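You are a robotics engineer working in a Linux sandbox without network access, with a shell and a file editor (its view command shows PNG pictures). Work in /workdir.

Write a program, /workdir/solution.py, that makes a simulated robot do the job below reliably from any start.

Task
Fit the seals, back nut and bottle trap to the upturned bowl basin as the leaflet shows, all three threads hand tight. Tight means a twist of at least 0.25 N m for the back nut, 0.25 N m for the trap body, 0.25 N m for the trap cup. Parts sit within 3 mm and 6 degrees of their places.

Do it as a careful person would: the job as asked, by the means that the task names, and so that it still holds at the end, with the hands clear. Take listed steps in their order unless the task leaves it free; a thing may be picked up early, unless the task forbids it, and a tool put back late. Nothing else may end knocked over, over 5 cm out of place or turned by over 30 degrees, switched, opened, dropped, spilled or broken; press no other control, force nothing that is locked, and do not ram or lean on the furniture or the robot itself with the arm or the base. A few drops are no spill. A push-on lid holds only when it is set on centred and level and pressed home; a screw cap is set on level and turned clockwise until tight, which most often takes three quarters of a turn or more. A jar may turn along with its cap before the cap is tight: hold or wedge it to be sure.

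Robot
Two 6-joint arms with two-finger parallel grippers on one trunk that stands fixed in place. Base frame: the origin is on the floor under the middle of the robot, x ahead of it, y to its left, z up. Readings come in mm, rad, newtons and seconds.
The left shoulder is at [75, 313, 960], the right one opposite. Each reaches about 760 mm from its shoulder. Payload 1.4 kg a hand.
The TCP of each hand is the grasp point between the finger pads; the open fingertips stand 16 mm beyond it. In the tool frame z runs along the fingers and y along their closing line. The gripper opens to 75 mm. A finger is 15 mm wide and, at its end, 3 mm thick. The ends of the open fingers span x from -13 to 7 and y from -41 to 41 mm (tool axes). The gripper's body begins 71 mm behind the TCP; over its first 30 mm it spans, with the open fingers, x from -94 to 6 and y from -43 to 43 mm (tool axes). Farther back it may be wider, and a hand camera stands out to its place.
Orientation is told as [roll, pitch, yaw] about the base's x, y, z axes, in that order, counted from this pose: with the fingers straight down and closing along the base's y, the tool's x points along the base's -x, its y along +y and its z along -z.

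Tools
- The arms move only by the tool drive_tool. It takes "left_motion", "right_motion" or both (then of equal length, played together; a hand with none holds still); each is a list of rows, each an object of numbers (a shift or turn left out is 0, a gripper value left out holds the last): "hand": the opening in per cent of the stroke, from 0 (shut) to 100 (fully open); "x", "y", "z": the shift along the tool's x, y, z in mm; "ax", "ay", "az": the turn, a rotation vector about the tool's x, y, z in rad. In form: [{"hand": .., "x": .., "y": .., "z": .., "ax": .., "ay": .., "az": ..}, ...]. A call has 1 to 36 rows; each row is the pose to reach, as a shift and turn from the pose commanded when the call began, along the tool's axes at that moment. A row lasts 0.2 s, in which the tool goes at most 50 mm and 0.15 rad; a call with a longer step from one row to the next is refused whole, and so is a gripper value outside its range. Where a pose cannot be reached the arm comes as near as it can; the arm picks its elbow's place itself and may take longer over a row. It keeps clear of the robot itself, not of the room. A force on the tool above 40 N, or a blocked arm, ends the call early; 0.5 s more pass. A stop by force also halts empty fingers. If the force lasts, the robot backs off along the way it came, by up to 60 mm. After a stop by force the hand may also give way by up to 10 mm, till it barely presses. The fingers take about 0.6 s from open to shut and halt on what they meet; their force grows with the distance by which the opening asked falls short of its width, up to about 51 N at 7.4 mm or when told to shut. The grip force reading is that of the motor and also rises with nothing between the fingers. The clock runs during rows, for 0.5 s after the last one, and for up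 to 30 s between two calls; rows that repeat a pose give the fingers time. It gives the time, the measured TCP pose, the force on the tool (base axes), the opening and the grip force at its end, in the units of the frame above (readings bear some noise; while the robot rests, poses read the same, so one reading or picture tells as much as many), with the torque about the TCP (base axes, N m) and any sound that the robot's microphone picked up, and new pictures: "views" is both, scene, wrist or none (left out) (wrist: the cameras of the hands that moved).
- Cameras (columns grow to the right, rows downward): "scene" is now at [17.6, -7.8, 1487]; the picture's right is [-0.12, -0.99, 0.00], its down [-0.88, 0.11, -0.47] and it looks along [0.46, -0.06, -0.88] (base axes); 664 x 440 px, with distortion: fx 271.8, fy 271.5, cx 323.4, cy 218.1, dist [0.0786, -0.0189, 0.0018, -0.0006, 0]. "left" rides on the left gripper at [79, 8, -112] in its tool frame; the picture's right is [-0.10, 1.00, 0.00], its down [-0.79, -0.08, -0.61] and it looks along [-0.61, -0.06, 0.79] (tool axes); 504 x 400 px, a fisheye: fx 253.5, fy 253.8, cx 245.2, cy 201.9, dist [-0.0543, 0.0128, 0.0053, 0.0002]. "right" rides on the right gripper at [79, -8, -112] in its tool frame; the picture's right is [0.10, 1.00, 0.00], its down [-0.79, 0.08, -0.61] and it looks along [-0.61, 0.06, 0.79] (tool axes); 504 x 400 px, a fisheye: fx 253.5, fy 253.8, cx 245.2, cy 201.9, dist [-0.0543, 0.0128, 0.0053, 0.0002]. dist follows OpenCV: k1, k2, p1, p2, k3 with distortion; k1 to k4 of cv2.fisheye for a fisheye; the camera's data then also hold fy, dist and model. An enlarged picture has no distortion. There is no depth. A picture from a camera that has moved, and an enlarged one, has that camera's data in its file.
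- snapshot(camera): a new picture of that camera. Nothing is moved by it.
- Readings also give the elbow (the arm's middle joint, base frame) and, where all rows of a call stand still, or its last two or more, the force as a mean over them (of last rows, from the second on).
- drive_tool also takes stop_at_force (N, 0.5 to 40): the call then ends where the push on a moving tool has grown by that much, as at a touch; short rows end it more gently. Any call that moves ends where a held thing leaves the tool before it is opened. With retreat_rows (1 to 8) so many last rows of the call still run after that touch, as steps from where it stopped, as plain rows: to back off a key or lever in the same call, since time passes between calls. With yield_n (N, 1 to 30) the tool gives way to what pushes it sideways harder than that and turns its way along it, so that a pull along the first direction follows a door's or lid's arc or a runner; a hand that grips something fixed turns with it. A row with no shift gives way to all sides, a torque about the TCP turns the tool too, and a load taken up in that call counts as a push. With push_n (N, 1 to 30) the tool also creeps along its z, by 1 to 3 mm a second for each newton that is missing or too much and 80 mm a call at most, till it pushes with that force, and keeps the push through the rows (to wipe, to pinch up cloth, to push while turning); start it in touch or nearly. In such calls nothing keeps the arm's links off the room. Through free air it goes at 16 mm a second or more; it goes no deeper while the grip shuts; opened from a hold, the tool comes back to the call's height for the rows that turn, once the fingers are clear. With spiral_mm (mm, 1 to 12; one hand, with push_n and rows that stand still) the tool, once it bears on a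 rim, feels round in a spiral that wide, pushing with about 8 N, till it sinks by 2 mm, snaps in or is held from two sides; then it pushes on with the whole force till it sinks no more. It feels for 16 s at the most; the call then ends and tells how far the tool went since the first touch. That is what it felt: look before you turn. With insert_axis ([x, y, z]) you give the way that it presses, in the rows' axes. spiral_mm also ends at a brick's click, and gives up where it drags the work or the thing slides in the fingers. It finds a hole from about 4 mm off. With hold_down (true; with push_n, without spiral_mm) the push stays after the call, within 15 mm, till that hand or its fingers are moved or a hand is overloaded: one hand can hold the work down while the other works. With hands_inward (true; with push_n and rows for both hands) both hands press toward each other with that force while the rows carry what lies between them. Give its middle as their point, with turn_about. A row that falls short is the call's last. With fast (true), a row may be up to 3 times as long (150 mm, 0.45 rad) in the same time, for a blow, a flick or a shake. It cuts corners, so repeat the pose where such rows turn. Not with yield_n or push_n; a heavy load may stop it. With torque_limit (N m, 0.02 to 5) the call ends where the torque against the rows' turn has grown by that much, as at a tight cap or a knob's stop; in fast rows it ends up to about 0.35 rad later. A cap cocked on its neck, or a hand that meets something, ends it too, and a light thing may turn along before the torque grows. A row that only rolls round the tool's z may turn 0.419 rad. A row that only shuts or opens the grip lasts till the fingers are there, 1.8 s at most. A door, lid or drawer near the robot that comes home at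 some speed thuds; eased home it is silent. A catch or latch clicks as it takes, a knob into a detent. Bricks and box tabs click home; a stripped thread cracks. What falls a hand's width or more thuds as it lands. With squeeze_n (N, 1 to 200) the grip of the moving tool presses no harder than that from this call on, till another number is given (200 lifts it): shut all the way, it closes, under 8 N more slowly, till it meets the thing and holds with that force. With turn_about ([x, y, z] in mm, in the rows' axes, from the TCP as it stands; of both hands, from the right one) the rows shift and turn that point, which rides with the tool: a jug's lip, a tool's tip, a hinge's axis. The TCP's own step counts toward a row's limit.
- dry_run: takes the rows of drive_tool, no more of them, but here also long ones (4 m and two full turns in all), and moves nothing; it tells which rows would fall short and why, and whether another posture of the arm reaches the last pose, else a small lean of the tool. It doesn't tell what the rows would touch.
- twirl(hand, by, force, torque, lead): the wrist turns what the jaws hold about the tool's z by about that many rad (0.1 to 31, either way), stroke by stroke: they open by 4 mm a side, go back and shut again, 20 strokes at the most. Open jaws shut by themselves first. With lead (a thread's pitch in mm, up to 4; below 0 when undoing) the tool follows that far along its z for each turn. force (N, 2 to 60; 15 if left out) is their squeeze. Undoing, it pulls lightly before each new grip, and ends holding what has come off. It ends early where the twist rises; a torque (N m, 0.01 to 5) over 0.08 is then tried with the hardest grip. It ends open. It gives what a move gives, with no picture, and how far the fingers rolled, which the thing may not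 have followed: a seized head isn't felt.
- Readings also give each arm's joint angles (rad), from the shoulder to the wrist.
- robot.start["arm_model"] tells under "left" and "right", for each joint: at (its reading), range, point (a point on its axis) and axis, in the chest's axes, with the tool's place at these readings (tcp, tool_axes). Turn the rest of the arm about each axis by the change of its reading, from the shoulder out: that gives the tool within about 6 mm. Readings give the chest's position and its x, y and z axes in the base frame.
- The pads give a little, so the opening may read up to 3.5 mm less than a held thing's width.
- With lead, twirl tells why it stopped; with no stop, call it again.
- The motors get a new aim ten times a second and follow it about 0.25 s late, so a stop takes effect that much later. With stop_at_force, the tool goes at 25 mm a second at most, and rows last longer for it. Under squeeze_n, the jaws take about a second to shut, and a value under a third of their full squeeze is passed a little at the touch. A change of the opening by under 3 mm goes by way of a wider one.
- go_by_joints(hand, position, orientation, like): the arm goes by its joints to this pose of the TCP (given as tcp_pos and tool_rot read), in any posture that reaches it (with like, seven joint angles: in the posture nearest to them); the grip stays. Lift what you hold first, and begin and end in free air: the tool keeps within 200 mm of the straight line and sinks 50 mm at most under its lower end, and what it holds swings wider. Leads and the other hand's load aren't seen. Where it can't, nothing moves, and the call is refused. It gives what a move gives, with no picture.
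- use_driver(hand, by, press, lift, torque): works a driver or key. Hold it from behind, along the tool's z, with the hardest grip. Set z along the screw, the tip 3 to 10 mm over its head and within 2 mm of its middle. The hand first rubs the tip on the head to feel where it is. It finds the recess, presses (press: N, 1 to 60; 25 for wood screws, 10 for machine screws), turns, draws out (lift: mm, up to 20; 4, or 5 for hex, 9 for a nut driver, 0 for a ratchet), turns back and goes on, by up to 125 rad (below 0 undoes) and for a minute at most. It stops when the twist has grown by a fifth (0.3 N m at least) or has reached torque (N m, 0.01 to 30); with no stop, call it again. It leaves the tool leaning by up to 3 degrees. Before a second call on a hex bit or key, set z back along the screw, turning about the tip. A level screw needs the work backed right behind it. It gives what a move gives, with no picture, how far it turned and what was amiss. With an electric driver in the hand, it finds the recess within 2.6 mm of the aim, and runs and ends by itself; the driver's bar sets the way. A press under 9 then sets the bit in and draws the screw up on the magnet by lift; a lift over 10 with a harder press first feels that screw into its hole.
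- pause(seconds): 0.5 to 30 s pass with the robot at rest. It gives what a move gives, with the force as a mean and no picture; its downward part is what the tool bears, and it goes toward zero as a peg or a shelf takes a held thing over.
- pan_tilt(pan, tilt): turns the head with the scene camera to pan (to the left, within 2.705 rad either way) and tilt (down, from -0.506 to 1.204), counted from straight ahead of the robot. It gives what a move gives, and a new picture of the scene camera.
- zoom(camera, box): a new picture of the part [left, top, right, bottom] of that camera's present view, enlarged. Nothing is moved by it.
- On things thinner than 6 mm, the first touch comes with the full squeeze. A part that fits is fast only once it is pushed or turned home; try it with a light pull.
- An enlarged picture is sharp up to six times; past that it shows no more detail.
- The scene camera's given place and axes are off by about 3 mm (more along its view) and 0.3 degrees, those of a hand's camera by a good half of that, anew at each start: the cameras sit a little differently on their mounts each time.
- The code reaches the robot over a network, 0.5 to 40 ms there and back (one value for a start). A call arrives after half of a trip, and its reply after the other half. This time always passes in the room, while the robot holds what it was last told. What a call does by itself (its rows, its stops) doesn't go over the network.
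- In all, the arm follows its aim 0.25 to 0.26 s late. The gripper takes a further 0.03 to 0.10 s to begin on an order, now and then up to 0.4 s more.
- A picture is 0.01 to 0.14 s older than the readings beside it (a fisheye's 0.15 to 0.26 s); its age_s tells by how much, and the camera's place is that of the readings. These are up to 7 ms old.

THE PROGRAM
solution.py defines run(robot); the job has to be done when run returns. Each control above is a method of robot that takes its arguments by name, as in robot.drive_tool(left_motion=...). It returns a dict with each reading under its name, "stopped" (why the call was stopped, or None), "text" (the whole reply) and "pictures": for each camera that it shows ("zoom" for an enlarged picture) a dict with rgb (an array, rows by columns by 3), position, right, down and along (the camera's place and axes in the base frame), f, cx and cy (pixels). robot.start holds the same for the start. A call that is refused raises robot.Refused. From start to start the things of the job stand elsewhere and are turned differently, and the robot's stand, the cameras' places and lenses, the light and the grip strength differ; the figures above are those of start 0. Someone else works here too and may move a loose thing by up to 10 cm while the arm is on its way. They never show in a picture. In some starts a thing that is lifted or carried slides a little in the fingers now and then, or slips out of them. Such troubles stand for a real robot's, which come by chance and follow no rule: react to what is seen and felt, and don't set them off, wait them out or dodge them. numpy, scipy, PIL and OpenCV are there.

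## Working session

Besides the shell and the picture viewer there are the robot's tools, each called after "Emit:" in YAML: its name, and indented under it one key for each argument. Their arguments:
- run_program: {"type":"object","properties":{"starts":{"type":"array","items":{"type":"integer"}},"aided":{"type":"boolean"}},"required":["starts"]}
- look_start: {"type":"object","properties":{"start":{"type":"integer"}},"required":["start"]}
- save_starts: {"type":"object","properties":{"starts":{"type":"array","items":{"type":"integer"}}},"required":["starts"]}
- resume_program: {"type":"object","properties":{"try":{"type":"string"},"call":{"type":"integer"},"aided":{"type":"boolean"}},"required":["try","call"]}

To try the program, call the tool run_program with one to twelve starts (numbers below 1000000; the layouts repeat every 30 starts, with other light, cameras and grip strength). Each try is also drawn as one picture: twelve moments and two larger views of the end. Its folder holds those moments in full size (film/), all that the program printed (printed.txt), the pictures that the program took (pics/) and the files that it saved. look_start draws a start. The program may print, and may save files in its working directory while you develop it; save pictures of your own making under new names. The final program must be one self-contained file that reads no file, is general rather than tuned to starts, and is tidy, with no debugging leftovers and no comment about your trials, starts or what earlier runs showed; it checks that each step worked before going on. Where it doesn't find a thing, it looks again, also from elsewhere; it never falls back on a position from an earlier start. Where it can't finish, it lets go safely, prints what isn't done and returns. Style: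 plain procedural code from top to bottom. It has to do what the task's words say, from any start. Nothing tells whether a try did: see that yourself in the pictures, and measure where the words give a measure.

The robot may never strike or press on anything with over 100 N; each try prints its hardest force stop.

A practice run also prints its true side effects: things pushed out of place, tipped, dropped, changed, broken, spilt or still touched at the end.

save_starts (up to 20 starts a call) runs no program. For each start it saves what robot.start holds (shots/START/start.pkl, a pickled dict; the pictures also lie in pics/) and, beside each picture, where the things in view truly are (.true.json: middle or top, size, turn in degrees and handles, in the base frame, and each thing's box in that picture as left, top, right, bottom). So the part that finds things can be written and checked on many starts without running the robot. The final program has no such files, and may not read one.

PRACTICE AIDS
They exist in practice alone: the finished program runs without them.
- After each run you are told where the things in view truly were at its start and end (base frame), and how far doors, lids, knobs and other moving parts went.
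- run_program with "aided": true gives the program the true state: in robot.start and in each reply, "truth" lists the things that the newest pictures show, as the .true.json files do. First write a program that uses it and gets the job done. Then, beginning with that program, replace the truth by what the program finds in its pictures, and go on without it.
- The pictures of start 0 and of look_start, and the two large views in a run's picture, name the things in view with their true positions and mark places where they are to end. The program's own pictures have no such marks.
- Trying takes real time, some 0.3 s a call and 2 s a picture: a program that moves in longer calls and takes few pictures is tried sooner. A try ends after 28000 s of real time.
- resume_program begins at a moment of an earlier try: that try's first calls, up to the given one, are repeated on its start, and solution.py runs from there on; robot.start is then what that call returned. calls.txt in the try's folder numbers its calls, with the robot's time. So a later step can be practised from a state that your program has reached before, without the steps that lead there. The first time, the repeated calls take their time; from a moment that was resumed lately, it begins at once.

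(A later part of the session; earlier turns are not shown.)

```bash
cd /workdir && ls; ls runs | tail -30; ls shots | head -50; cat dev/stub.py dev/vn.py dev/tj.py dev/lib.py dev/w1.py dev/w2.py dev/k3.py
```

```text
__pycache__
dev
pics
runs
shots
solution.py
start0
009_start3
009_start7
010_start3
010_start7
011_start7
012_start3
012_start7
013_start3
013_start7
014_start7
015_start0
015_start7
016_start0
016_start18
017_start119
017_start62
017_start66
017_start68
017_start69
017_start71
017_start72
017_start73
017_start74
017_start76
017_start85
017_start89
018_start0
018_start122
018_start133
018_start143
0
1
10
11
12
13
14
15
16
17
18
19
2
20
21
22
23
24
25
26
27
28
29
3
4
5
6
7
8
9
import lib,sys,k3
from lib import *
class Refused(Exception): pass
class Stub:
    Refused=Refused
    def __init__(s,k):
        s.start=pickle.load(open(f'../shots/{k}/start.pkl','rb')); s.W=k3.tworld(k); s.P={n:p.copy() for n,p in s.W['loose'].items()}
        s.q={h:jq(s.start,h) for h in ARM_FOOT}; s.aim={h:chain(h,s.q[h])[0] for h in s.q}; s.w={h:75. for h in s.q}; s.hold={h:None for h in s.q}
        s.t=0; s.n=0; s.turned={}; s.M=0; s.minroom=(99,); s.pics=0
    def tool(s,h): return chain(h,s.q[h])[0]
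    def reply(s):
        r={'stopped':None,'t':s.t}; s.n+=1
        for h,q in s.q.items():
            if h=='left': q=(q-[0,0,0,0,np.pi,0])*[-1,1,1,1,-1,-1]
            r[h+'_joint angles']=np.insert(q,2,0).tolist(); r[h+'_gripper_width']=s.w[h]; r[h+'_finger_force']=0; r[h+'_ft_torque']=[0,0,s.M]
        return r
    def go_by_joints(s,hand,position,orientation,like=None):
        s.aim[hand]=frame(position,Rotation.from_euler('xyz',orientation).as_matrix()@FINGERS_DOWN); return s.reply()
    def drive_tool(s,**k):
        h='left' if 'left_motion' in k else 'right'; rows=k[h+'_motion']; base=s.aim[h]; assert 1<=len(rows)<=36; prev=base
        for r in rows:
            a=base@frame([r['x'],r['y'],r['z']],turn(r['ax'],r['ay'],r['az'])); g=gap(prev,a); prev=a
            assert length(g[:3])<50 and length(g[3:])<.15,g
            j,room=joints_for(h,a); b=heading(s.tool(h))
            s.q[h]=np.clip(s.q[h],j-FRICTION_LAG[1],j-FRICTION_LAG[0]); s.aim[h]=a; s.t+=.2
            if room<s.minroom[0]: s.minroom=(round(room),s.n)
            if s.hold[h]:
                n,H=s.hold[h]
                if n in s.turned:
                    d=wrapped(b-heading(s.tool(h))); s.turned[n]+=d; s.P[n]=frame(apply(s.W['basin'],UP*(FITS[n][1]-min(6.9,s.turned[n]*2.3/2/np.pi))),turn(z=heading(s.P[n])-d)); s.M=.11+max(0,s.turned[n]/DEG-1080)*.04
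                else: s.P[n]=s.tool(h)@H
            if r.get('hand')==0 and not s.hold[h]:
                tip=apply(s.tool(h),(7,0,16)); n=min(s.P,key=lambda n:length(s.P[n][:3,3]+UP*GRIPS[n][1]-tip)+(100*(n not in THREADED) if n in s.turned else 0))
                assert length(s.P[n][:3,3]+UP*GRIPS[n][1]-tip)<8,(n,s.P[n][:3,3]+UP*GRIPS[n][1]-tip)
                s.hold[h]=(n,inverse(s.tool(h))@s.P[n]); s.w[h]=GRIPS[n][0]-1
            if r.get('hand',0)>90:
                s.w[h]=75.
                if s.hold[h]:
                    n=s.hold[h][0]; s.hold[h]=None
                    if n not in s.turned:
                        if length(gap(s.P[n],s.W['basin'])[:2])<5: s.P[n]=frame(apply(s.W['basin'],UP*FITS[n][1]),turn(z=heading(s.P[n]))); s.turned[n]=0
                        else: s.P[n]=frame([*s.P[n][:2,3],725],turn(z=heading(s.P[n])))
        s.t+=.5; return s.reply()
def go(k,loud):
    R=Stub(k)
    def survey(robot,world,pans):
        world.update({x:R.W[x] for x in('basin','fixtures','view','ribs','board')}); world['loose']={n:R.P[n].copy() for n in ORDER if n not in R.turned}
    def find(group,guess):
        n=[n for n in SHAPES if SHAPES[n] is group[0][0]]
        if not n: return R.W['basin'].copy() if len(group)>1 else guess
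        P=R.P[n[0]]; return P@frame(rotation=turn(z=wrapped(heading(guess)-heading(P)) - (wrapped(heading(guess)-heading(P),60*DEG) if n[0]=='back nut' else 0)))
    def hp(*a): R.pics+=1; return {}
    lib.survey=survey; lib.hand_picture=hp
    lib.locate=lambda pic,group,guess,*a,**k:(find(group,guess),.8,np.eye(6)*[9,9,9,1e4,1e4,1e4])
    lib.refine=lambda pic,group,pose,*a:(find(group,pose),.8,None)
    lib.PLAY[:]=0
    S=[]; lib.say=(lambda *a:print(R.n,*a)) if loud else (lambda *a:S.append(a))
    lib.run(R); print(k,round(R.t),R.n,R.pics,'room',R.minroom,'travel',round(min([a[-1] for a in S if a[0]=='  travel'],default=0)),[round(R.turned.get(n,0)/DEG) for n in THREADED],flush=True)
if __name__=='__main__':
    for k in sys.argv[2:]: go(int(k),sys.argv[1]=='v')
# vn.py run start out idx... : show notes (with overlay)
from lib import *
def notes(r,s,lag=False): return [n for n in pickle.load(open(f'/workdir/runs/{int(r):03d}_start{s}/notes.pkl','rb')) if (n['kind']=='lag')==lag]
def render(n,over=True):
    pic=n['pic']; im=pic['rgb'].copy()
    if over and 'seen' in n:
        B=[({'tint':'plain','opening':n['opening']},n['tool'])] if 'tool' in n else []
        G=stack_group({'fitted':n['fitted']}) if n['kind']=='stack' else [(SHAPES[n['name']],frame())]
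        im=draw(pic,G,n['seen'],B)
        if n['kind']=='fitted': im=draw(pic,stack_group({'fitted':n['fitted']}),n['stack'],B+[(G[0][0],n['seen'])],im,col=(0,255,0))
    cv2.putText(im,f"{n.get('i')} {n['kind']} {n.get('name',n.get('tag',''))} {n.get('q',0):.2f}",(4,16),0,.55,(255,255,0),2)
    return im
if __name__=='__main__':
    N=notes(sys.argv[1],sys.argv[2])
    for i,n in enumerate(N): n['i']=i
    if len(sys.argv)==3: print(' '.join(f"{i}{n['kind'][:2]}:{n.get('name',n.get('tag',''))[:7]}" for i,n in enumerate(N))); sys.exit()
    ids=sys.argv[3:]
    ims=[render(N[int(a.rstrip('r'))],not a.endswith('r')) for a in ids]
    sheet(ims,'a.png',3 if len(ims)<=9 else 4,1 if len(ims)<=6 else .8 if len(ims)<=9 else .7)
# tj.py run start c0 c1 : joint aims and reads
from lib import *
from vn import notes
def track(L):
    aim={}; out=[]
    for i,(n,k,r,x) in enumerate(L):
        rec=None
        if n=='go_by_joints':
            h=k['hand']; aim[h]=frame(k['position'],Rotation.from_euler('xyz',k['orientation']).as_matrix()@FINGERS_DOWN)
        if n=='drive_tool':
            h='left' if 'left_motion' in k else 'right'
            A=[aim[h]@frame([w['x'],w['y'],w['z']],turn(w['ax'],w['ay'],w['az'])) for w in k[h+'_motion']]; aim[h]=A[-1]
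            rec=dict(h=h,aims=np.array([joints_for(h,a)[0] for a in A]),read=jq(r,h),before=jq([l for l in L[max(0,i-30):i] if h+'_joint angles' in l[2]][-1][2],h),room=joints_for(h,A[-1])[1],F=r[h+'_force'],t=r['t'],text=r['text'])
        out.append(rec)
    return out
if __name__=='__main__':
    L=load(sys.argv[1],sys.argv[2]); N=notes(sys.argv[1],sys.argv[2]); T=track(L)
    for c in range(int(sys.argv[3]),int(sys.argv[4])+1):
        t=T[c]
        if t is None: print(c,L[c][0]); continue
        st=[n for n in N if n['kind']=='stack' and n['call']<=c][-1]; he=[n for n in N if n['kind']=='held' and n['call']<=c][-1]
        arm={'hand':t['h'],'read':t['read'],'slack':-PLAY*np.clip((t['aims'][-1]-t['read'])/PLAY_LEAD,-1,1),'terms':st['terms']}
        P=inverse(st['seen'])@tool_now(arm)@inverse(he['tool'])@he['seen']
        print(c,len(t['aims']),'push',np.degrees(t['aims'][max(-2,-len(t['aims']))]-t['before']),'moved',np.degrees(t['read']-t['before']),'part',P[:3,3],round(t['room']))
import os,sys,time,pickle,glob
os.environ["OPENBLAS_NUM_THREADS"]="1"
NOTES=[]; LOG=[]
def note(kind,arm=None,**k): NOTES.append(dict(k,kind=kind))
def say(*a): print(*a)
def truth(n): return ""
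for f in sorted(glob.glob('/workdir/dev/p[0-9]_*.py')): exec(compile(open(f).read(),f,'exec'))
from an import load,zooms,sheet,jq
np.set_printoptions(suppress=True,linewidth=200,formatter={"float":lambda v:"%5.2f"%v})
def draw(pic,group,pose,blockers=(),im=None,s=1,col=None):
    e=contour(pic,group,pose,blockers); u,n=edge_pixels(pic,e,pose)
    if im is None: im=cv2.resize(pic['rgb'],None,fx=s,fy=s,interpolation=cv2.INTER_CUBIC)
    for p,t in zip(u,e[:,10]): cv2.circle(im,tuple(int(round(v)) for v in (p+.5)*s-.5),1,col or ((255,0,255) if t else (0,255,255)),-1)
    return im
cv2.setNumThreads(1)
from tj import *
import collections
res=collections.defaultdict(list)
for s in (0,122,133,143):
    L=load(18,s); N=notes(18,s); T=track(L)
    # travels: long calls; residual (last moving aim - read) minus friction band
    for c,t in enumerate(T):
        if t is None or len(t['aims'])<12: continue
        w=L[c][2][t['h']+'_gripper_width']; nxt=[n for n in N if n['call']==c+1]
        if not nxt: continue
        held=[n for n in nxt if n['kind']=='held']; name=held[0]['name'] if held else 'none'
        A=t['aims']; d=np.diff(A,axis=0); way=np.array([np.sign(d[:-1,j][np.abs(d[:-1,j])>.002][-1]) if (np.abs(d[:-1,j])>.002).any() else 0 for j in range(6)])
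        e=A[-2]-t['read']-np.where(way>0,FRICTION_LAG[1],FRICTION_LAG[0])
        u=push_lead({'hand':t['h']},t['read'],1.0)
        res[name].append(np.r_[-e[1:4]/u[1:4],np.degrees(e[1:4])])
for n,v in res.items(): print(n,len(v),np.median(v,0),np.std(v,0)[3:], np.array(v)[:,2] if n!='none' else '')
print('lateral play')
for s in (0,122,133,143):
    L=load(18,s); N=[n for n in notes(18,s) if n['kind']=='stack']; T=track(L)
    for h in ('left','right'):
        X=[];Y=[]
        for a,b in zip(N,N[1:]):
            if a['hand']!=h or b['hand']!=h or np.abs(a['read']-b['read']).max()>.05 or a['call']==b['call'] or a['opening']>70: continue
            if any(len(t['aims'])>4 or 'left_motion' in L[c][1] and h=='right' for c,t in enumerate(T) if t and a['call']<c<b['call']): continue
            ta,tb=[[t for t in T[:n['call']] if t and t['h']==h][-1] for n in (a,b)]
            Pa,Pb=[inverse(n['seen'])@n['tool'] for n in (a,b)]
            tool,pts,ax=chain(h,a['read']); J=np.cross(ax,tool[:3,3]-pts)
            lat=unit(J[0]); true=(a['seen'][:3,:3]@(Pb[:3,3]-Pa[:3,3]))@lat
            dq=b['read']-a['read']; ds=np.clip((tb['aims'][-1]-tb['read'])/PLAY_LEAD,-1,1)-np.clip((ta['aims'][-1]-ta['read'])/PLAY_LEAD,-1,1)
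            g=J@lat; Y.append(true-g@dq); X.append([g[0]*dq[0],g[4]*dq[4],-g[0]*ds[0]*DEG,-g[4]*ds[4]*DEG])
        if len(Y)>5:
            X=np.array(X);Y=np.array(Y); c=np.linalg.lstsq(X,Y,rcond=None)[0]
            print(s,h,len(Y),'raw %.2f model %.2f fit %.2f'%(Y.std(),(Y-X@[0,0,.14,.14]).std(),(Y-X@c).std()),c)
from tj import *
D=[]
for s in (0,122,133,143):
    L=load(18,s); N=[n for n in notes(18,s) if n['kind']=='stack']; T=track(L)
    for h in ('left','right'):
        pairs=[]
        for a,b in zip(N,N[1:]):
            if a['hand']!=h or b['hand']!=h or np.abs(a['read']-b['read']).max()>.05 or a['call']==b['call'] or a['opening']>70: continue
            if any(len(t['aims'])>4 for c,t in enumerate(T) if t and a['call']<c<b['call']): continue
            Pa,Pb=[inverse(n['seen'])@n['tool'] for n in (a,b)]
            tool,pts,ax=chain(h,a['read']); J=np.cross(ax,tool[:3,3]-pts); B=np.array([unit(J[0]),np.cross(unit(J[0]),UP),UP])
            pairs.append((a['call'],b['call'],B@(a['seen'][:3,:3]@(Pb[:3,3]-Pa[:3,3])),B@J.T))
        if len(pairs)>5: D.append((s,h,T,pairs))
def ev(play,mode):
    out=[]
    for s,h,T,pairs in D:
        q={}; sl=np.zeros(6); last=None
        for c,t in enumerate(T):
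            if t and t['h']==h:
                hy=np.clip(sl-(t['read']-t['before']),-play,play)
                to=-play*np.clip((t['aims'][-1]-t['read'])/PLAY_LEAD,-1,1)
                sl=np.where(mode,hy,to); last=t['read']+sl
            q[c]=last
        out.append(np.array([tr-G@(q[b]-q[a]) for a,b,tr,G in pairs]))
    return [np.sqrt((o**2).mean(0)) for o in out]
def show(tag,play,mode):
    o=np.array(ev(np.array(play)*DEG,np.array(mode)>0)); print(tag,play,mode,'lat',o[:,0],'mean',o.mean(0))
show('now',[.14,0,0,.05,.14,.12],[0]*6)
for p in (.06,.1,.14,.2): show('h1',[p,0,0,.05,.14,.12],[1,0,0,0,0,0])
for p in (.08,.11,.14,.18): show('t5',[.14,0,0,.05,p,.12],[1,0,0,0,0,0]); show('h5',[.14,0,0,.05,p,.12],[1,0,0,0,1,1])
for p in (0,.05,.1): show('t4',[.14,0,0,p,.12,.12],[1,0,0,0,0,0]); show('h4',[.14,0,0,p,.12,.12],[1,0,0,1,0,0])
for p in (.03,.06): show('h23',[.14,p,p,.05,.12,.12],[1,1,1,0,0,0]); show('t23',[.14,p,p,.05,.12,.12],[1,0,0,0,0,0])
from lib import *
import json
def truth(s):
    d={}
    for c in ['scene','left','right']:
        for t in json.load(open(f'../shots/{s}/pics/000_{c}.true.json'))['things']: d[t['name']]=t
    return d
B={1:(535,-150),2:(535,-200),9:(535,-200),13:(585,0),19:(535,-150),27:(535,-50)}
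def tworld(s):
    T=truth(s); b=T['bowl basin']['centre'][:2] if 'bowl basin' in T else B[s]
    world={'basin':frame([*b,725]),'fitted':{},'loose':{},'fixtures':np.array([(100.0, y, 55.0, 900.0) for y in np.arange(-360, 361, 60)]),'view':None}
    for n in ORDER: world['loose'][n]=frame([*T[n]['centre'][:2],T[n]['foot_top_z'][0]],turn(z=T[n]['yaw']*DEG))
    world['ribs']=T['slip washer']['yaw']*DEG; al=turn(z=world['ribs'])[:2,:2].T
    world['board']=np.array([(*(world['loose']['stepped washer'][:2,3]+[u,v]@al),20.,734) for u in np.linspace(-102,102,9) for v in (-25,25)])
    return world
import lib; lib.bare_share=lambda v,p,r: float(p[0]>350)
if __name__=='__main__':
  for s in map(int,sys.argv[1:]):
    w=tworld(s); o=f'{s:2d} {int(w["basin"][0,3])},{int(w["basin"][1,3]):4d}'; t=time.time(); busy=None
    for n in ORDER:
        F=ways_to_fit(w,n); p=plan_move(w,n,F,busy); o+=' |'
        if p[0]<0.2:
            try:
                r=plan_relay(w,n,F); o+=f'R{r[0][0]}{r[1]/DEG:.0f}:{ways_to_take(w,n,[r[:2]])[r[:2]][0]:.1f}>'; w['loose'][n]=frame(r[3],turn(z=r[4]+30*DEG)); p=plan_move(w,n,F,r[0])
            except RuntimeError: o+='FAIL'
        o+=f'{(p[1] or "-")[0]}{p[2]/DEG:.0f} {p[0]:.1f}'; busy=p[1]
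        del w['loose'][n]; w['fitted'][n]=frame(UP*FITS[n][1])
        if n in THREADED:
            p=plan_strokes(w,n,busy); o+=f' [{p[0][0]}{p[1]/DEG:.0f},{(p[2]-p[3])/DEG:.0f}]'; busy=p[0]; w['fitted'][n][2,3]-=6.9
    print(o,round(time.time()-t),flush=True)
```

View /workdir/start0/pics/000_scene.png

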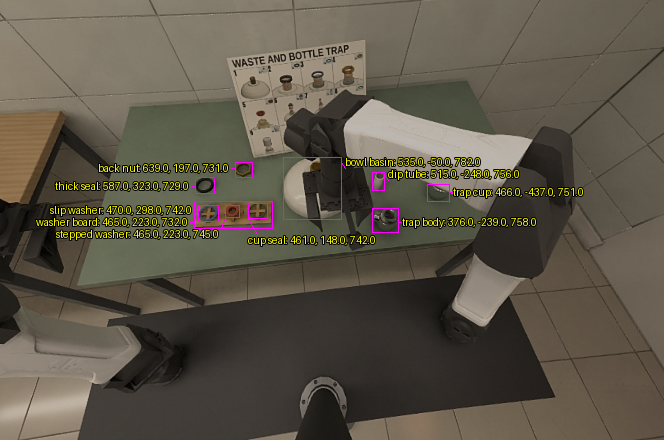

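```bash
cd /workdir/runs/018_start133 && grep -v "  stack\|   step\|   turn" trace.txt | cut -c1-190 | awk '/# stepped washer/{p=1} p' | head -150
```

```text
720s c411 n80 # stepped washer 0.75 left [50.00 21.96 -30.00]
720s c411 n80   travel left [574.85 281.78 793.28] 6 39.25
729s c413 n81   part stepped washer [-1.04 3.95 -1.74] [0.10 -0.01 0.00] 0.90 T[576.0, 283.0] z15 yaw-123 tilt0
731s c415 n82   part stepped washer [0.04 -0.73 0.42] [0.10 -0.09 0.00] 0.90 T[576.0, 283.0] z15 yaw-123 tilt0
738s c419 n82   grip 39.10 32.20
740s c421 n83   held [-1.13 0.09 -0.37] [-0.28 0.19 0.33] 0.93 39.10
740s c421 n83   travel left [633.97 5.78 872.02] 7 34.24
747s c423 n85   held [-0.06 -0.04 0.15] [0.02 0.05 -0.02] 0.93 39.10
755s c428 n87   held [-0.02 -0.01 0.02] [0.02 0.01 -0.03] 0.87 39.10
755s c428 n87   miss [0.68 0.73 0.05] [-0.13 -0.61 -0.14] 3.54
761s c433 n89   held [-0.06 0.01 0.11] [-0.02 0.02 0.02] 0.82 39.10
761s c433 n89   miss [0.15 -0.51 0.04] [-0.33 -0.48 -0.40] 2.78
761s c433 n89   truth T[633.0, 1.0] z117 yaw-173 tilt0
764s c435 n91   held [-0.06 -0.08 0.06] [-0.01 0.00 0.01] 0.89 39.10
764s c435 n91   put [-0.19 0.58 112.72] 0.72 111.38 T[632.0, 2.0] z112 yaw-173 tilt1
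766s c437 n93   held [0.44 0.08 -0.63] [0.02 0.08 -0.03] 0.83 39.10
766s c437 n93   miss [1.90 -1.08 1.79] [-0.27 -0.50 -0.24] 2.50
771s c441 n95   held [-0.24 0.02 0.38] [-0.00 -0.02 0.00] 0.86 39.10
771s c441 n95   miss [-0.50 0.70 0.03] [0.19 0.12 -0.00] 2.80
784s c452 n97   held [-0.10 -0.06 0.15] [0.02 -0.00 -0.02] 0.89 39.10
784s c452 n97   miss [-0.82 0.25 0.05] [0.17 0.10 -0.23] 3.68
794s c461 n99   held [-0.12 0.01 0.18] [0.00 0.03 -0.00] 0.82 38.80
794s c461 n99   miss [-0.13 -0.79 0.05] [-0.01 -0.16 -0.21] 2.96
794s c461 n99   truth T[633.0, 2.0] z117 yaw-173 tilt0
798s c463 n99     sink 0.00 114.71 113.28
800s c464 n99     sink 1.00 113.28 110.46
800s c465 n101   held [-0.03 0.06 -0.00] [-0.03 -0.00 0.03] 0.89 38.80
800s c465 n101   put [1.16 0.71 112.50] 0.05 111.35 T[633.0, 2.0] z112 yaw-173 tilt0
803s c467 n103   held [0.62 0.06 -0.94] [-0.01 0.12 0.00] 0.84 38.80
803s c467 n103   miss [3.31 -2.27 1.44] [-0.35 -0.63 0.03] 2.50
815s c477 n105   held [-0.37 -0.15 0.57] [0.01 -0.04 -0.01] 0.86 38.80
815s c477 n105   miss [-2.16 -2.40 0.05] [-0.34 0.50 -0.27] 3.42
822s c483 n107   held [0.01 0.14 -0.02] [0.02 0.02 -0.02] 0.89 38.80
822s c483 n107   miss [0.76 2.17 0.04] [0.66 -0.09 0.88] 3.55
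836s c494 n109   held [-0.18 -0.13 0.30] [0.02 0.03 -0.03] 0.83 38.80
836s c494 n109   miss [-0.36 -0.61 0.04] [0.07 -0.08 0.18] 3.11
836s c494 n109   truth T[634.0, 1.0] z117 yaw-173 tilt0
840s c496 n109     sink 0.00 113.22 110.87
840s c497 n111   held [0.61 -0.05 -0.93] [0.01 0.10 -0.01] 0.84 38.80
840s c497 n111   put [0.05 0.77 113.11] 0.28 111.37 T[633.0, 2.0] z113 yaw-173 tilt0
843s c499 n113   held [-0.24 0.05 0.32] [-0.02 -0.02 0.03] 0.73 38.80
843s c499 n113   miss [-0.43 -1.84 2.82] [-0.20 -0.68 -0.50] 2.50
856s c510 n115   held [0.04 0.16 -0.02] [-0.01 0.04 0.01] 0.81 38.80
856s c510 n115   miss [0.17 0.37 0.36] [0.30 -0.64 -0.01] 2.50
856s c510 n115   truth T[632.0, 1.0] z116 yaw-173 tilt1
859s c512 n117   held [0.10 0.01 -0.18] [-0.01 0.02 0.01] 0.86 38.80
859s c512 n117   put [-1.22 0.20 112.91] 0.77 111.46 T[632.0, 1.0] z112 yaw-173 tilt1
862s c514 n119   held [-0.39 -0.11 0.64] [0.02 -0.04 -0.03] 0.91 38.80
862s c514 n119   miss [0.08 -1.32 -1.32] [-0.10 0.09 0.21] 5.00
875s c525 n121   held [-0.02 0.02 0.00] [-0.01 0.01 0.01] 0.90 38.80
875s c525 n121   miss [0.86 2.15 -2.10] [0.62 0.01 0.94] 5.00
882s c531 n123   held [-0.05 -0.07 0.10] [0.04 0.01 -0.05] 0.91 38.80
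882s c531 n123   miss [-0.74 -1.90 -0.14] [-0.20 0.14 0.03] 5.00
885s c534 n125   held [-0.01 0.01 -0.00] [-0.03 0.01 0.04] 0.89 38.80
885s c534 n125   miss [0.55 0.17 -0.11] [0.16 -0.11 0.50] 5.00
885s c534 n125   truth T[634.0, 0.0] z119 yaw-173 tilt1
888s c536 n127   held [-0.00 -0.04 0.03] [0.01 0.01 -0.02] 0.73 38.80
888s c536 n127   put [0.81 -1.01 113.70] 0.25 111.39 T[633.0, 0.0] z114 yaw-173 tilt0
891s c538 n129   held [0.01 0.02 -0.04] [-0.02 0.00 0.02] 0.74 38.80
891s c538 n129   miss [-1.58 -1.05 2.92] [-0.29 -0.62 -0.28] 2.50
905s c549 n131   held [-0.01 0.07 0.03] [0.00 0.04 -0.01] 0.81 38.80
905s c549 n131   miss [1.73 2.67 0.08] [0.52 -1.27 0.75] 2.50
918s c560 n133   held [-0.01 -0.09 -0.00] [0.02 0.01 -0.03] 0.90 38.80
918s c560 n133   miss [0.10 -0.37 0.06] [-0.11 -1.07 -0.27] 3.70
918s c560 n133   truth T[632.0, 2.0] z117 yaw-173 tilt1
922s c562 n133     sink 0.00 113.80 112.69
923s c563 n133     sink 0.00 112.69 113.22
924s c564 n133     sink 1.00 113.22 111.30
924s c565 n135   held [0.62 0.11 -0.92] [-0.01 0.12 0.00] 0.85 38.80
924s c565 n135   put [-1.84 1.39 113.36] 1.21 111.40 T[631.0, 2.0] z113 yaw-173 tilt1
927s c566 n135 ## FAILED fit stepped washer it won't go onto the stack
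927s c566 n135   travel left [478.04 74.32 757.88] 9 44.81
937s c568 n135     sink 0.00 14.43 2.78
939s c569 n135     sink 0.00 2.78 -0.15
941s c570 n135     sink 1.00 -0.15 0.29
944s c572 n135   set down [485.00 70.00 721.73] [494.44 63.68 722.03] T[488.0, 63.0] z0 yaw-172 tilt0
946s c574 n135   travel left [230.43 500.25 1006.00] 5 28.55
954s c582 n137 survey 0.10 [639.48 3.06 721.38] [('trap cu', array([706.00, -190.00, 721.00]), 0.57), ('cup sea', array([541.00, 223.00, 736.00]), 0.9), ('dip tub', array([488.00, -123.00, 7
954s c582 n137 # stepped washer 0.67 left [47.50 -30.00 -30.00]
954s c582 n137   travel left [488.00 68.55 778.25] 3 26.72
972s c584 n138   part stepped washer [1.70 -1.76 -0.22] [-0.10 -0.03 0.00] 0.90 T[488.0, 63.0] z0 yaw-172 tilt0
974s c586 n139   part stepped washer [-0.60 0.00 -0.09] [0.04 -0.00 0.00] 0.95 T[488.0, 63.0] z0 yaw-172 tilt0
980s c589 n139   grip 38.80 35.70
982s c591 n140   held [-0.39 -0.05 -0.55] [0.07 -0.04 -0.08] 0.94 38.80
982s c591 n140   travel left [634.26 6.27 873.23] 8 38.75
989s c593 n142   held [0.07 0.01 -0.00] [0.01 0.07 -0.01] 0.93 38.80
1001s c601 n144   held [0.05 -0.00 -0.11] [0.00 0.01 -0.01] 0.85 38.80
1001s c601 n144   miss [1.58 1.59 0.04] [0.13 -0.22 0.35] 3.62
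1008s c606 n146   held [0.03 -0.04 -0.01] [0.00 0.01 -0.00] 0.84 38.80
1008s c606 n146   miss [0.26 -0.26 0.04] [-0.24 -0.05 -0.17] 3.91
1008s c606 n146   truth T[633.0, 1.0] z118 yaw-172 tilt0
1012s c608 n146     sink 0.00 114.42 111.29
1013s c609 n146     sink 0.00 111.29 110.85
1013s c610 n148   held [-0.09 -0.05 0.14] [0.01 -0.00 -0.01] 0.87 38.80
1013s c610 n148   put [0.47 0.12 112.30] 0.14 110.09 T[633.0, 1.0] z112 yaw-172 tilt0
1016s c612 n150   held [0.22 -0.11 -0.34] [0.07 0.02 -0.08] 0.80 38.80
1016s c612 n150   miss [1.19 -0.39 1.54] [-0.18 -0.52 -0.02] 2.50
1020s c615 n152   held [-0.14 0.16 0.20] [-0.09 -0.02 0.09] 0.78 38.80
1020s c615 n152   miss [-0.28 0.05 0.31] [-0.15 -0.14 -0.03] 2.50
1020s c615 n152   truth T[633.0, 1.0] z116 yaw-172 tilt0
1024s c617 n152     sink 0.00 112.61 109.96
1024s c618 n154   held [-0.04 -0.02 0.06] [-0.00 0.00 0.00] 0.88 38.80
1024s c618 n154   put [0.28 0.20 111.68] 0.08 110.10 T[633.0, 1.0] z111 yaw-172 tilt0
1028s c620 n154   travel left [633.36 6.60 877.25] 3 37.30
1031s c622 n156   fitted stepped washer [0.14 0.16 106.91] -0.30 0.95 T[633.0, 1.0] z107 yaw-172 tilt0
1031s c622 n156 ## done fit stepped washer T[633.0, 1.0] z107 yaw-172 tilt0
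1031s c622 n156 # trap body 0.79 right [52.50 10.00 30.00]
1031s c622 n156   travel left [230.43 500.25 1006.00] 2 38.57
1041s c623 n156   travel right [631.60 -1.48 914.19] 1 59.00
1049s c625 n156   fingers [-0.83 -0.07 -2.20] 0.95
1049s c626 n157   travel right [630.52 1.49 914.19] 1 43.75
1055s c628 n158   travel right [633.63 -3.90 914.19] 1 48.98
1060s c630 n159   travel right [551.92 -244.05 832.37] 1 26.22
1066s c632 n160   part trap body [-5.08 -0.90 2.38] [-0.30 0.26 0.00] 0.80 T[548.0, -247.0] z0 yaw109 tilt0
1069s c634 n161   part trap body [0.79 0.20 -0.35] [0.18 -0.37 -0.00] 0.84 T[548.0, -247.0] z0 yaw109 tilt0
1075s c637 n161   grip 44.40 33.30
1077s c639 n162   held [-0.22 0.54 0.55] [-0.04 -0.73 0.06] 0.86 44.40
1077s c639 n162   travel right [632.62 -1.03 926.27] 9 40.60
1084s c641 n164   held [0.92 -0.14 -0.92] [0.05 1.36 -0.06] 0.76 44.40
1102s c653 n166   held [2.36 0.21 -5.08] [-0.51 1.87 0.67] 0.55 43.70
1102s c653 n167   held [5.82 -1.21 -9.32] [0.68 10.43 -0.87] 0.82 43.70
1102s c653 n167   miss [11.73 8.73 -0.02] [6.37 -9.33 -0.11] 5.00
1118s c664 n169   held [-0.95 3.37 -2.94] [-1.79 0.44 2.73] 0.58 43.70
1118s c664 n170   held [4.44 0.80 -12.20] [-0.22 11.64 0.68] 0.80 43.70
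1118s c664 n170   miss [11.45 6.37 -3.87] [9.03 -16.61 -1.64] 5.00
1133s c675 n172   held [-0.34 0.16 -0.66] [-0.15 -1.04 0.25] 0.75 43.70
1133s c675 n172   miss [0.54 0.37 3.17] [6.72 -12.68 -1.66] 2.50
1147s c686 n174   held [-0.47 0.23 -1.83] [0.00 2.33 0.05] 0.78 43.70
1147s c686 n174   miss [1.08 -0.42 2.38] [7.04 -13.37 -1.70] 2.50
1162s c697 n176   held [0.24 0.11 -0.59] [-0.12 -0.77 0.24] 0.78 43.70
1162s c697 n176   miss [-0.39 1.25 3.21] [6.06 -11.39 -0.47] 2.50
1176s c708 n178   held [0.01 0.32 -0.99] [-0.15 0.73 0.32] 0.79 43.70
1176s c708 n178   miss [0.87 1.55 1.49] [5.71 -10.88 -0.64] 2.50
1190s c718 n178   truth T[634.0, 2.0] z109 yaw137 tilt12
1193s c720 n178     sink 0.00 114.57 112.99
1194s c721 n178     sink 0.00 112.99 112.78
1196s c722 n178     sink 1.00 112.78 112.33
1196s c723 n180   held [-1.81 -0.66 -4.02] [-0.06 4.86 0.16] 0.63 43.80
1196s c723 n181   held [-0.97 -0.36 -8.00] [0.26 7.34 -0.56] 0.67 43.80
1196s c723 n181   put [2.76 3.19 116.74] 14.56 111.70 T[637.0, 2.0] z107 yaw137 tilt16
1203s c725 n183   held [0.02 0.34 0.74] [0.12 -2.56 -0.59] 0.71 43.70
1203s c725 n183   miss [-0.49 -0.16 7.74] [-0.60 0.98 0.86] 2.50
1217s c736 n185   held [-0.13 0.01 0.39] [-0.00 -0.38 0.01] 0.72 43.70
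1217s c736 n185   miss [0.22 -0.01 7.44] [-0.58 1.08 0.96] 2.50
1231s c747 n187   held [-0.05 -0.46 2.01] [0.09 -1.81 -0.40] 0.74 43.70
1231s c747 n187   miss [-1.39 0.84 0.03] [-0.85 2.74 1.21] 2.79
1245s c758 n189   held [-0.21 0.03 0.33] [0.01 -0.38 -0.03] 0.77 43.70
1245s c758 n189   miss [2.21 1.30 4.73] [-0.48 1.81 0.79] 2.50
1259s c769 n191   held [-0.09 0.04 0.14] [-0.01 -0.22 0.07] 0.75 43.70
1259s c769 n191   miss [0.83 -0.99 1.32] [-0.77 2.19 0.64] 2.50
```

```bash
cd /workdir/dev && python3 w1.py 2>&1 | cut -c1-220
```

```text
none 120 [-0.06  0.40  0.23  0.02 -0.09 -0.13] [ 0.33  0.49  0.45] 
thick seal 4 [-0.14  0.19  0.63  0.07 -0.04 -0.41] [ 0.29  0.17  0.22] [ 0.31  0.62  0.84  0.64]
slip washer 4 [ 0.19 -0.38  0.60 -0.08  0.11 -0.53] [ 0.18  0.24  0.20] [ 0.25  0.92  0.54  0.66]
back nut 3 [ 0.91  1.77  0.77 -0.39 -0.49 -0.62] [ 0.28  0.36  0.23] [ 0.53  1.16  0.77]
stepped washer 5 [-0.54  0.98  0.11  0.24 -0.24 -0.06] [ 0.27  0.56  0.55] [-0.24  0.11  1.33  0.69 -0.25]
trap body 5 [ 1.68 -0.45  2.44 -0.75  0.11 -1.36] [ 0.37  0.55  0.30] [ 3.48  2.73  2.01  0.77  2.44]
dip tube 6 [ 1.29 -0.51  0.65 -0.48  0.13 -0.42] [ 0.25  0.23  0.27] [ 0.57  0.73  0.86  0.19  0.81  0.24]
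cup seal 6 [ 0.59  0.20  0.40 -0.21 -0.05 -0.22] [ 0.27  0.49  0.12] [ 0.61  0.49  0.15  0.14  0.30  0.66]
trap cup 3 [ 2.16  1.01  1.84 -0.86 -0.26 -1.09] [ 0.06  0.56  0.04] [ 1.84  0.96  1.98]
lateral play
0 left 12 raw 0.60 model 0.81 fit 0.31 [ 1.37  0.09 -0.30  0.14]
0 right 14 raw 0.80 model 1.40 fit 0.17 [-0.72  0.14  0.03  0.13]
122 right 17 raw 0.63 model 1.14 fit 0.27 [-1.54  0.04  0.14  0.09]
133 left 35 raw 0.76 model 1.25 fit 0.55 [-0.78  0.03  0.06  0.03]
133 right 11 raw 0.59 model 1.70 fit 0.32 [-0.56  0.02  0.04  0.12]
143 right 15 raw 0.61 model 0.86 fit 0.27 [ 2.28  0.05 -0.59  0.08]
```

```bash
cd /workdir/dev && python3 w2.py 2>&1 | cut -c1-220; cd /workdir/runs/018_start133 && grep -v "  stack\|   step\|   turn" trace.txt | cut -c1-170 | awk '/^1259s c769/{p=1} p' | grep -v "stroke " | head -120
```

```text
now [0.14, 0, 0, 0.05, 0.14, 0.12] [0, 0, 0, 0, 0, 0] lat [ 0.83  1.41  1.16  1.28  1.74  0.86] mean [ 1.21  0.44  0.64]
h1 [0.06, 0, 0, 0.05, 0.14, 0.12] [1, 0, 0, 0, 0, 0] lat [ 0.44  0.39  0.39  0.79  0.36  0.48] mean [ 0.47  0.44  0.64]
h1 [0.1, 0, 0, 0.05, 0.14, 0.12] [1, 0, 0, 0, 0, 0] lat [ 0.27  0.30  0.37  0.68  0.39  0.48] mean [ 0.41  0.44  0.64]
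h1 [0.14, 0, 0, 0.05, 0.14, 0.12] [1, 0, 0, 0, 0, 0] lat [ 0.30  0.37  0.40  0.68  0.39  0.48] mean [ 0.44  0.44  0.64]
h1 [0.2, 0, 0, 0.05, 0.14, 0.12] [1, 0, 0, 0, 0, 0] lat [ 0.32  0.24  0.44  0.68  0.39  0.48] mean [ 0.43  0.44  0.64]
t5 [0.14, 0, 0, 0.05, 0.08, 0.12] [1, 0, 0, 0, 0, 0] lat [ 0.39  0.37  0.42  0.67  0.49  0.43] mean [ 0.46  0.44  0.64]
h5 [0.14, 0, 0, 0.05, 0.08, 0.12] [1, 0, 0, 0, 1, 1] lat [ 0.32  0.37  0.36  0.67  0.49  0.44] mean [ 0.44  0.44  0.64]
t5 [0.14, 0, 0, 0.05, 0.11, 0.12] [1, 0, 0, 0, 0, 0] lat [ 0.33  0.36  0.40  0.67  0.43  0.44] mean [ 0.44  0.44  0.64]
h5 [0.14, 0, 0, 0.05, 0.11, 0.12] [1, 0, 0, 0, 1, 1] lat [ 0.28  0.35  0.35  0.67  0.45  0.48] mean [ 0.43  0.44  0.64]
t5 [0.14, 0, 0, 0.05, 0.14, 0.12] [1, 0, 0, 0, 0, 0] lat [ 0.30  0.37  0.40  0.68  0.39  0.48] mean [ 0.44  0.44  0.64]
h5 [0.14, 0, 0, 0.05, 0.14, 0.12] [1, 0, 0, 0, 1, 1] lat [ 0.31  0.37  0.38  0.70  0.45  0.54] mean [ 0.46  0.44  0.64]
t5 [0.14, 0, 0, 0.05, 0.18, 0.12] [1, 0, 0, 0, 0, 0] lat [ 0.29  0.41  0.41  0.71  0.38  0.54] mean [ 0.46  0.44  0.64]
h5 [0.14, 0, 0, 0.05, 0.18, 0.12] [1, 0, 0, 0, 1, 1] lat [ 0.41  0.46  0.44  0.74  0.50  0.62] mean [ 0.53  0.44  0.64]
t4 [0.14, 0, 0, 0, 0.12, 0.12] [1, 0, 0, 0, 0, 0] lat [ 0.32  0.36  0.40  0.67  0.41  0.45] mean [ 0.44  0.44  0.63]
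h4 [0.14, 0, 0, 0, 0.12, 0.12] [1, 0, 0, 1, 0, 0] lat [ 0.32  0.36  0.40  0.67  0.41  0.45] mean [ 0.44  0.44  0.63]
t4 [0.14, 0, 0, 0.05, 0.12, 0.12] [1, 0, 0, 0, 0, 0] lat [ 0.32  0.36  0.40  0.67  0.41  0.45] mean [ 0.44  0.44  0.64]
h4 [0.14, 0, 0, 0.05, 0.12, 0.12] [1, 0, 0, 1, 0, 0] lat [ 0.32  0.36  0.40  0.68  0.41  0.45] mean [ 0.44  0.47  0.62]
t4 [0.14, 0, 0, 0.1, 0.12, 0.12] [1, 0, 0, 0, 0, 0] lat [ 0.32  0.36  0.40  0.67  0.41  0.45] mean [ 0.44  0.46  0.65]
h4 [0.14, 0, 0, 0.1, 0.12, 0.12] [1, 0, 0, 1, 0, 0] lat [ 0.32  0.36  0.40  0.68  0.41  0.45] mean [ 0.44  0.57  0.64]
h23 [0.14, 0.03, 0.03, 0.05, 0.12, 0.12] [1, 1, 1, 0, 0, 0] lat [ 0.32  0.36  0.40  0.67  0.41  0.45] mean [ 0.44  0.44  0.55]
t23 [0.14, 0.03, 0.03, 0.05, 0.12, 0.12] [1, 0, 0, 0, 0, 0] lat [ 0.32  0.36  0.40  0.67  0.41  0.45] mean [ 0.44  0.44  0.62]
h23 [0.14, 0.06, 0.06, 0.05, 0.12, 0.12] [1, 1, 1, 0, 0, 0] lat [ 0.32  0.36  0.40  0.67  0.41  0.45] mean [ 0.44  0.45  0.59]
t23 [0.14, 0.06, 0.06, 0.05, 0.12, 0.12] [1, 0, 0, 0, 0, 0] lat [ 0.32  0.36  0.40  0.67  0.41  0.45] mean [ 0.44  0.43  0.61]
1259s c769 n191   held [-0.09 0.04 0.14] [-0.01 -0.22 0.07] 0.75 43.70
1259s c769 n191   miss [0.83 -0.99 1.32] [-0.77 2.19 0.64] 2.50
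1274s c780 n193   held [-0.03 -0.03 0.09] [0.01 -0.11 -0.04] 0.74 43.70
1274s c780 n193   miss [0.32 2.27 3.13] [0.14 1.41 1.75] 2.50
1288s c790 n193   truth T[625.0, 2.0] z121 yaw136 tilt0
1291s c792 n193     sink 0.00 116.01 115.88
1293s c793 n193     sink 1.00 115.88 116.27
1294s c794 n193     sink 2.00 116.27 114.64
1296s c795 n193     sink 3.00 114.64 114.27
1296s c796 n195   held [0.12 -0.03 -0.23] [-0.00 0.25 0.01] 0.68 43.70
1296s c796 n195   put [-0.12 7.59 117.99] 0.83 111.70 T[627.0, 3.0] z117 yaw137 tilt1
1299s c798 n197   held [0.11 -0.01 -0.22] [-0.00 0.21 0.02] 0.69 43.70
1299s c798 n197   miss [3.80 -5.02 2.02] [-0.03 -0.21 -0.60] 2.50
1313s c809 n199   held [0.06 0.30 -0.44] [-0.26 1.16 0.99] 0.67 43.70
1313s c809 n199   miss [3.72 2.11 5.62] [0.21 -1.99 1.17] 2.50
1328s c820 n201   held [0.24 0.17 -0.35] [-0.03 0.30 0.13] 0.70 43.70
1328s c820 n201   miss [4.66 0.43 5.30] [0.01 -2.32 0.61] 2.50
1342s c831 n203   held [-0.58 -0.42 1.32] [0.30 -1.91 -1.15] 0.75 43.70
1342s c831 n203   miss [1.70 2.83 5.11] [0.32 -0.09 1.67] 2.50
1356s c842 n205   held [0.21 -0.03 -0.22] [0.01 0.25 -0.02] 0.76 43.70
1356s c842 n205   miss [2.69 2.17 5.10] [0.59 -0.63 1.27] 2.50
1370s c853 n207   held [-0.03 -0.02 -0.11] [0.01 0.02 -0.05] 0.74 43.70
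1370s c853 n207   miss [3.40 0.29 4.95] [0.49 -0.64 0.70] 2.50
1384s c863 n207   truth T[627.0, -5.0] z115 yaw135 tilt2
1386s c865 n209   held [0.28 0.32 0.98] [-0.17 0.09 0.63] 0.73 43.70
1386s c865 n209   put [-1.05 -0.42 113.03] 1.62 111.70 T[628.0, -5.0] z113 yaw135 tilt0
1390s c867 n209   travel right [632.17 -1.15 937.57] 1 46.17
1394s c869 n211   fitted trap body [-0.08 0.00 113.65] -5.28 0.88 T[628.0, -5.0] z113 yaw135 tilt0
1394s c869 n211 ## done fit trap body T[628.0, -5.0] z113 yaw135 tilt0
1394s c869 n211 # strokes trap body right [60.00 50.00 10.00]
1394s c869 n211   travel right [632.82 -4.87 936.34] 2 38.65
1399s c871 n213   fitted trap body [0.11 0.11 113.11] -6.85 0.80 T[628.0, -5.0] z113 yaw135 tilt0
1403s c873 n215   fitted trap body [-0.01 0.05 113.42] -7.33 0.78 T[628.0, -5.0] z113 yaw135 tilt0
1405s c874 n215   grip 44.60 60.10
1417s c881 n215   grip 43.40 59.50
1427s c886 n215   grip 44.70 59.70
1437s c891 n215   grip 44.70 59.60
1445s c896 n217   fitted trap body [0.01 0.06 112.44] 40.17 0.80 T[635.0, 6.0] z112 yaw-24 tilt0
1447s c897 n217   grip 43.60 59.70
1458s c902 n217   grip 44.30 59.60
1468s c907 n217   grip 44.80 60.10
1477s c912 n217   grip 43.70 59.70
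1486s c917 n219   fitted trap body [0.04 0.01 111.45] 41.28 0.76 T[632.0, -6.0] z111 yaw176 tilt0
1490s c919 n219   grip 44.70 59.60
1501s c925 n219   grip 44.60 60.10
1511s c930 n219   grip 43.30 60.20
1521s c935 n219   grip 44.70 60.40
1530s c940 n221   fitted trap body [0.01 0.05 110.44] 40.65 0.80 T[630.0, 6.0] z110 yaw17 tilt0
1532s c941 n221   grip 44.80 59.80
1542s c946 n221   grip 43.70 59.80
1552s c951 n221   grip 44.50 59.80
1565s c959 n221   grip 44.90 59.60
1574s c964 n223   fitted trap body [0.08 0.00 109.39] 40.89 0.80 T[636.0, -5.0] z109 yaw-142 tilt0
1576s c965 n223   grip 43.50 59.90
1586s c970 n223   grip 44.10 59.60
1595s c975 n223   grip 45.00 59.60
1606s c981 n223   grip 43.70 60.20
1614s c986 n225   fitted trap body [0.04 0.02 108.39] 40.11 0.80 T[627.0, 3.0] z108 yaw58 tilt0
1616s c987 n225   grip 44.30 59.90
1630s c994 n225   grip 44.90 59.60
1639s c999 n225   grip 43.80 60.30
1649s c1004 n225   grip 44.50 59.90
1657s c1009 n227   fitted trap body [0.07 -0.00 107.34] 39.09 0.80 T[638.0, -1.0] z107 yaw-101 tilt0
1668s c1016 n227   grip 44.60 60.00
1678s c1021 n227   grip 43.70 60.40
1691s c1029 n227   grip 44.00 59.80
1710s c1041 n227   grip 44.40 59.90
1721s c1050 n229   fitted trap body [0.01 0.02 106.61] 51.56 0.74 T[627.0, -4.0] z106 yaw127 tilt0
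1721s c1050 n229 ## done tighten trap body T[627.0, -4.0] z106 yaw127 tilt0
1721s c1050 n229 # dip tube 0.92 right [57.50 20.00 30.00]
1721s c1050 n229   travel right [479.34 -126.65 827.78] 7 39.42
1730s c1052 n230   part dip tube [0.25 3.74 1.71] [-0.08 0.40 0.00] 0.73 T[483.0, -125.0] z0 yaw-80 tilt0
1732s c1054 n231   part dip tube [-1.04 -0.43 -0.39] [-0.05 0.25 0.00] 0.80 T[483.0, -125.0] z0 yaw-80 tilt0
1739s c1057 n231   grip 26.80 32.90
1741s c1059 n232   held [-0.14 0.98 0.27] [-0.21 -0.18 0.35] 0.90 26.80
1741s c1059 n232   travel right [630.71 -2.20 974.77] 10 31.68
1748s c1061 n234   held [-0.02 0.03 0.08] [0.02 0.22 -0.04] 0.95 26.80
1764s c1072 n236   held [0.11 -0.09 -0.07] [0.04 -0.20 -0.07] 0.89 26.80
1764s c1072 n236   miss [0.58 -0.60 0.06] [0.39 -0.55 0.17] 3.35
1766s c1075 n238   held [-0.04 0.00 -0.01] [0.00 -0.23 0.00] 0.91 26.80
1766s c1075 n238   miss [0.23 -0.13 0.06] [0.37 -0.32 0.31] 3.62
1766s c1075 n238   truth T[631.0, -1.0] z175 yaw-71 tilt0
1771s c1077 n238     sink 0.00 169.56 156.18
1773s c1078 n238     sink 0.00 156.18 146.72
1775s c1079 n238     sink 0.00 146.72 135.14
1775s c1080 n240   held [-0.59 -0.15 1.00] [-0.04 0.87 0.05] 0.91 26.80
1775s c1080 n240   put [1.38 0.89 136.87] 1.02 134.80 T[631.0, -1.0] z137 yaw-72 tilt0
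1779s c1082 n240   travel right [631.05 -1.80 956.08] 2 34.09
1782s c1084 n242   fitted dip tube [0.02 0.02 136.02] -1.71 0.60 T[631.0, -1.0] z136 yaw-72 tilt0
1782s c1084 n242 ## done fit dip tube T[631.0, -1.0] z136 yaw-72 tilt0
1782s c1084 n242 # cup seal 0.64 left [52.50 1.96 -30.00]
1782s c1084 n242   travel right [230.43 -500.25 1006.00] 2 42.47
1792s c1085 n242   travel left [532.24 222.52 785.57] 3 34.26
1798s c1087 n243   part cup seal [-2.05 0.99 0.46] [0.11 -0.05 0.00] 0.97 T[535.0, 220.0] z15 yaw-123 tilt0
1801s c1089 n244   part cup seal [-0.31 -0.00 0.02] [-0.02 -0.01 0.00] 0.94 T[535.0, 220.0] z15 yaw-123 tilt0
1805s c1091 n244   grip 53.60 34.50
1807s c1093 n245   held [-1.97 -0.10 -0.46] [0.39 -0.48 -0.52] 0.78 53.60
1807s c1093 n245   travel left [631.83 7.51 947.48] 11 32.55
1815s c1095 n247   held [0.14 0.00 0.63] [-0.24 -0.02 0.31] 0.78 53.60
1832s c1106 n249   held [0.18 -0.05 -0.31] [0.02 0.08 -0.02] 0.82 53.60
1832s c1106 n249   miss [1.01 -0.20 0.04] [0.46 -0.33 -0.05] 2.57
1844s c1117 n251   held [0.15 0.01 -0.15] [0.02 0.09 -0.03] 0.83 53.60
1844s c1117 n251   miss [-1.03 -0.24 0.95] [1.10 -0.09 -0.06] 2.50
1857s c1128 n253   held [0.11 0.06 -0.16] [-0.05 -0.00 0.07] 0.83 53.60
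1857s c1128 n253   miss [2.48 -2.05 0.02] [0.33 -0.80 0.07] 2.60
1871s c1139 n255   held [0.07 -0.01 -0.13] [0.03 0.04 -0.03] 0.81 53.60
1871s c1139 n255   miss [-0.05 -1.18 0.36] [0.85 -0.03 -0.07] 2.50
1876s c1143 n257   held [0.04 0.08 -0.11] [-0.00 -0.09 0.00] 0.84 53.60
1876s c1143 n257   miss [0.03 -0.28 0.05] [1.17 0.09 0.17] 3.35
1876s c1143 n257   truth T[636.0, -3.0] z174 yaw-155 tilt1
1880s c1145 n257     sink 0.00 171.03 170.73
1882s c1146 n257     sink 1.00 170.73 170.62
1883s c1147 n257     sink 2.00 170.62 170.65
1885s c1148 n257     sink 3.00 170.65 169.26
1885s c1149 n259   held [-0.07 -0.10 0.10] [-0.00 0.25 0.00] 0.70 53.60
1885s c1149 n259   put [5.64 -2.42 172.67] 0.96 162.57 T[640.0, -5.0] z172 yaw-155 tilt1
1888s c1151 n261   held [0.22 0.01 -0.28] [-0.03 0.01 0.05] 0.71 53.60
1888s c1151 n261   miss [-1.24 -2.89 1.54] [0.48 0.30 -0.27] 2.50
1902s c1162 n263   held [-0.19 0.12 0.22] [0.03 -0.06 -0.04] 0.78 53.60
1902s c1162 n263   miss [-1.28 1.95 1.17] [0.99 0.11 0.42] 2.50
```

```bash
cd /workdir/runs/018_start122 && grep -v "  stack\|   step\|   turn" trace.txt | cut -c1-250 | awk '/# back nut/{p=1} p' | head -24; cat printed.txt | head; cd ..; grep -H "FAILED" 01[678]*/trace.txt | cut -c1-170 | head -60
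```

```text
263s c138 n40 # back nut 0.67 right [37.50 29.97 10.00]
263s c138 n40   travel right [594.88 11.82 782.01] 5 25.10
272s c140 n41   part back nut [-3.00 2.93 -0.76] [-0.03 0.17 0.10] 0.90 T[597.0, 13.0] z0 yaw-120 tilt0
275s c142 n42   part back nut [0.29 -0.35 0.28] [-0.08 -0.03 0.02] 0.89 T[597.0, 13.0] z0 yaw-120 tilt0
285s c148 n42   grip 50.40 30.30
287s c150 n43   held [0.89 -0.13 -0.81] [-0.10 0.27 0.01] 0.87 50.40
287s c150 n43   travel right [532.48 -199.64 876.36] 8 34.21
291s c151 n43 STOP stopped in row 12 (right hand): the held thing left the tool; the commanded pose is now the measured one
291s c152 n43 ## FAILED fit back nut stopped in row 12 (right hand): the held thing left the tool; the commanded pose is now the measured one
294s c154 n43   travel right [230.43 -500.25 1006.00] 1 69.56
303s c164 n45 survey 0.10 [536.78 -198.88 723.20] [('trap cu', array([753.00, -442.00, 723.00]), 0.55), ('cup sea', array([420.00, 45.00, 738.00]), 0.87), ('dip tub', array([492.00, -414.00, 723.00]), 0.73), ('trap bo', array([495.00, -613.00, 723.00
303s c164 n45 # back nut 0.98 right [40.00 24.98 10.00]
303s c164 n45   travel right [591.12 8.89 781.46] 4 33.41
327s c167 n46   part back nut [-2.27 2.46 0.39] [0.03 0.14 0.02] 0.89 T[594.0, 9.0] z0 yaw-125 tilt0
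330s c169 n47   part back nut [0.28 -0.73 -0.29] [-0.05 0.07 0.13] 0.87 T[594.0, 9.0] z0 yaw-125 tilt0
336s c172 n47   grip 50.20 30.20
338s c174 n48   held [0.43 -0.12 -0.62] [-0.08 0.12 0.08] 0.85 50.20
338s c174 n48   travel right [532.00 -199.42 875.87] 8 33.20
345s c176 n50   held [0.05 -0.00 0.01] [-0.03 0.03 0.07] 0.82 50.20
360s c187 n52   held [-0.02 -0.02 -0.00] [0.01 0.01 0.09] 0.83 50.20
360s c187 n52   miss [0.21 0.11 -1.33] [-0.16 -0.59 -0.06] 5.00
360s c187 n52   truth T[536.0, -200.0] z119 yaw-140 tilt1
365s c189 n52     sink 0.00 112.12 99.90
367s c190 n52     sink 0.00 99.90 93.94
Trying to fit the back nut: stopped in row 12 (right hand): the held thing left the tool; the commanded pose is now the measured one.
All parts are seen in their seats, and all three threads were felt to be tight.
018_start122/trace.txt:291s c152 n43 ## FAILED fit back nut stopped in row 12 (right hand): the held thing left the tool; the commanded pose is now the measured one
018_start133/trace.txt:927s c566 n135 ## FAILED fit stepped washer it won't go onto the stack
```

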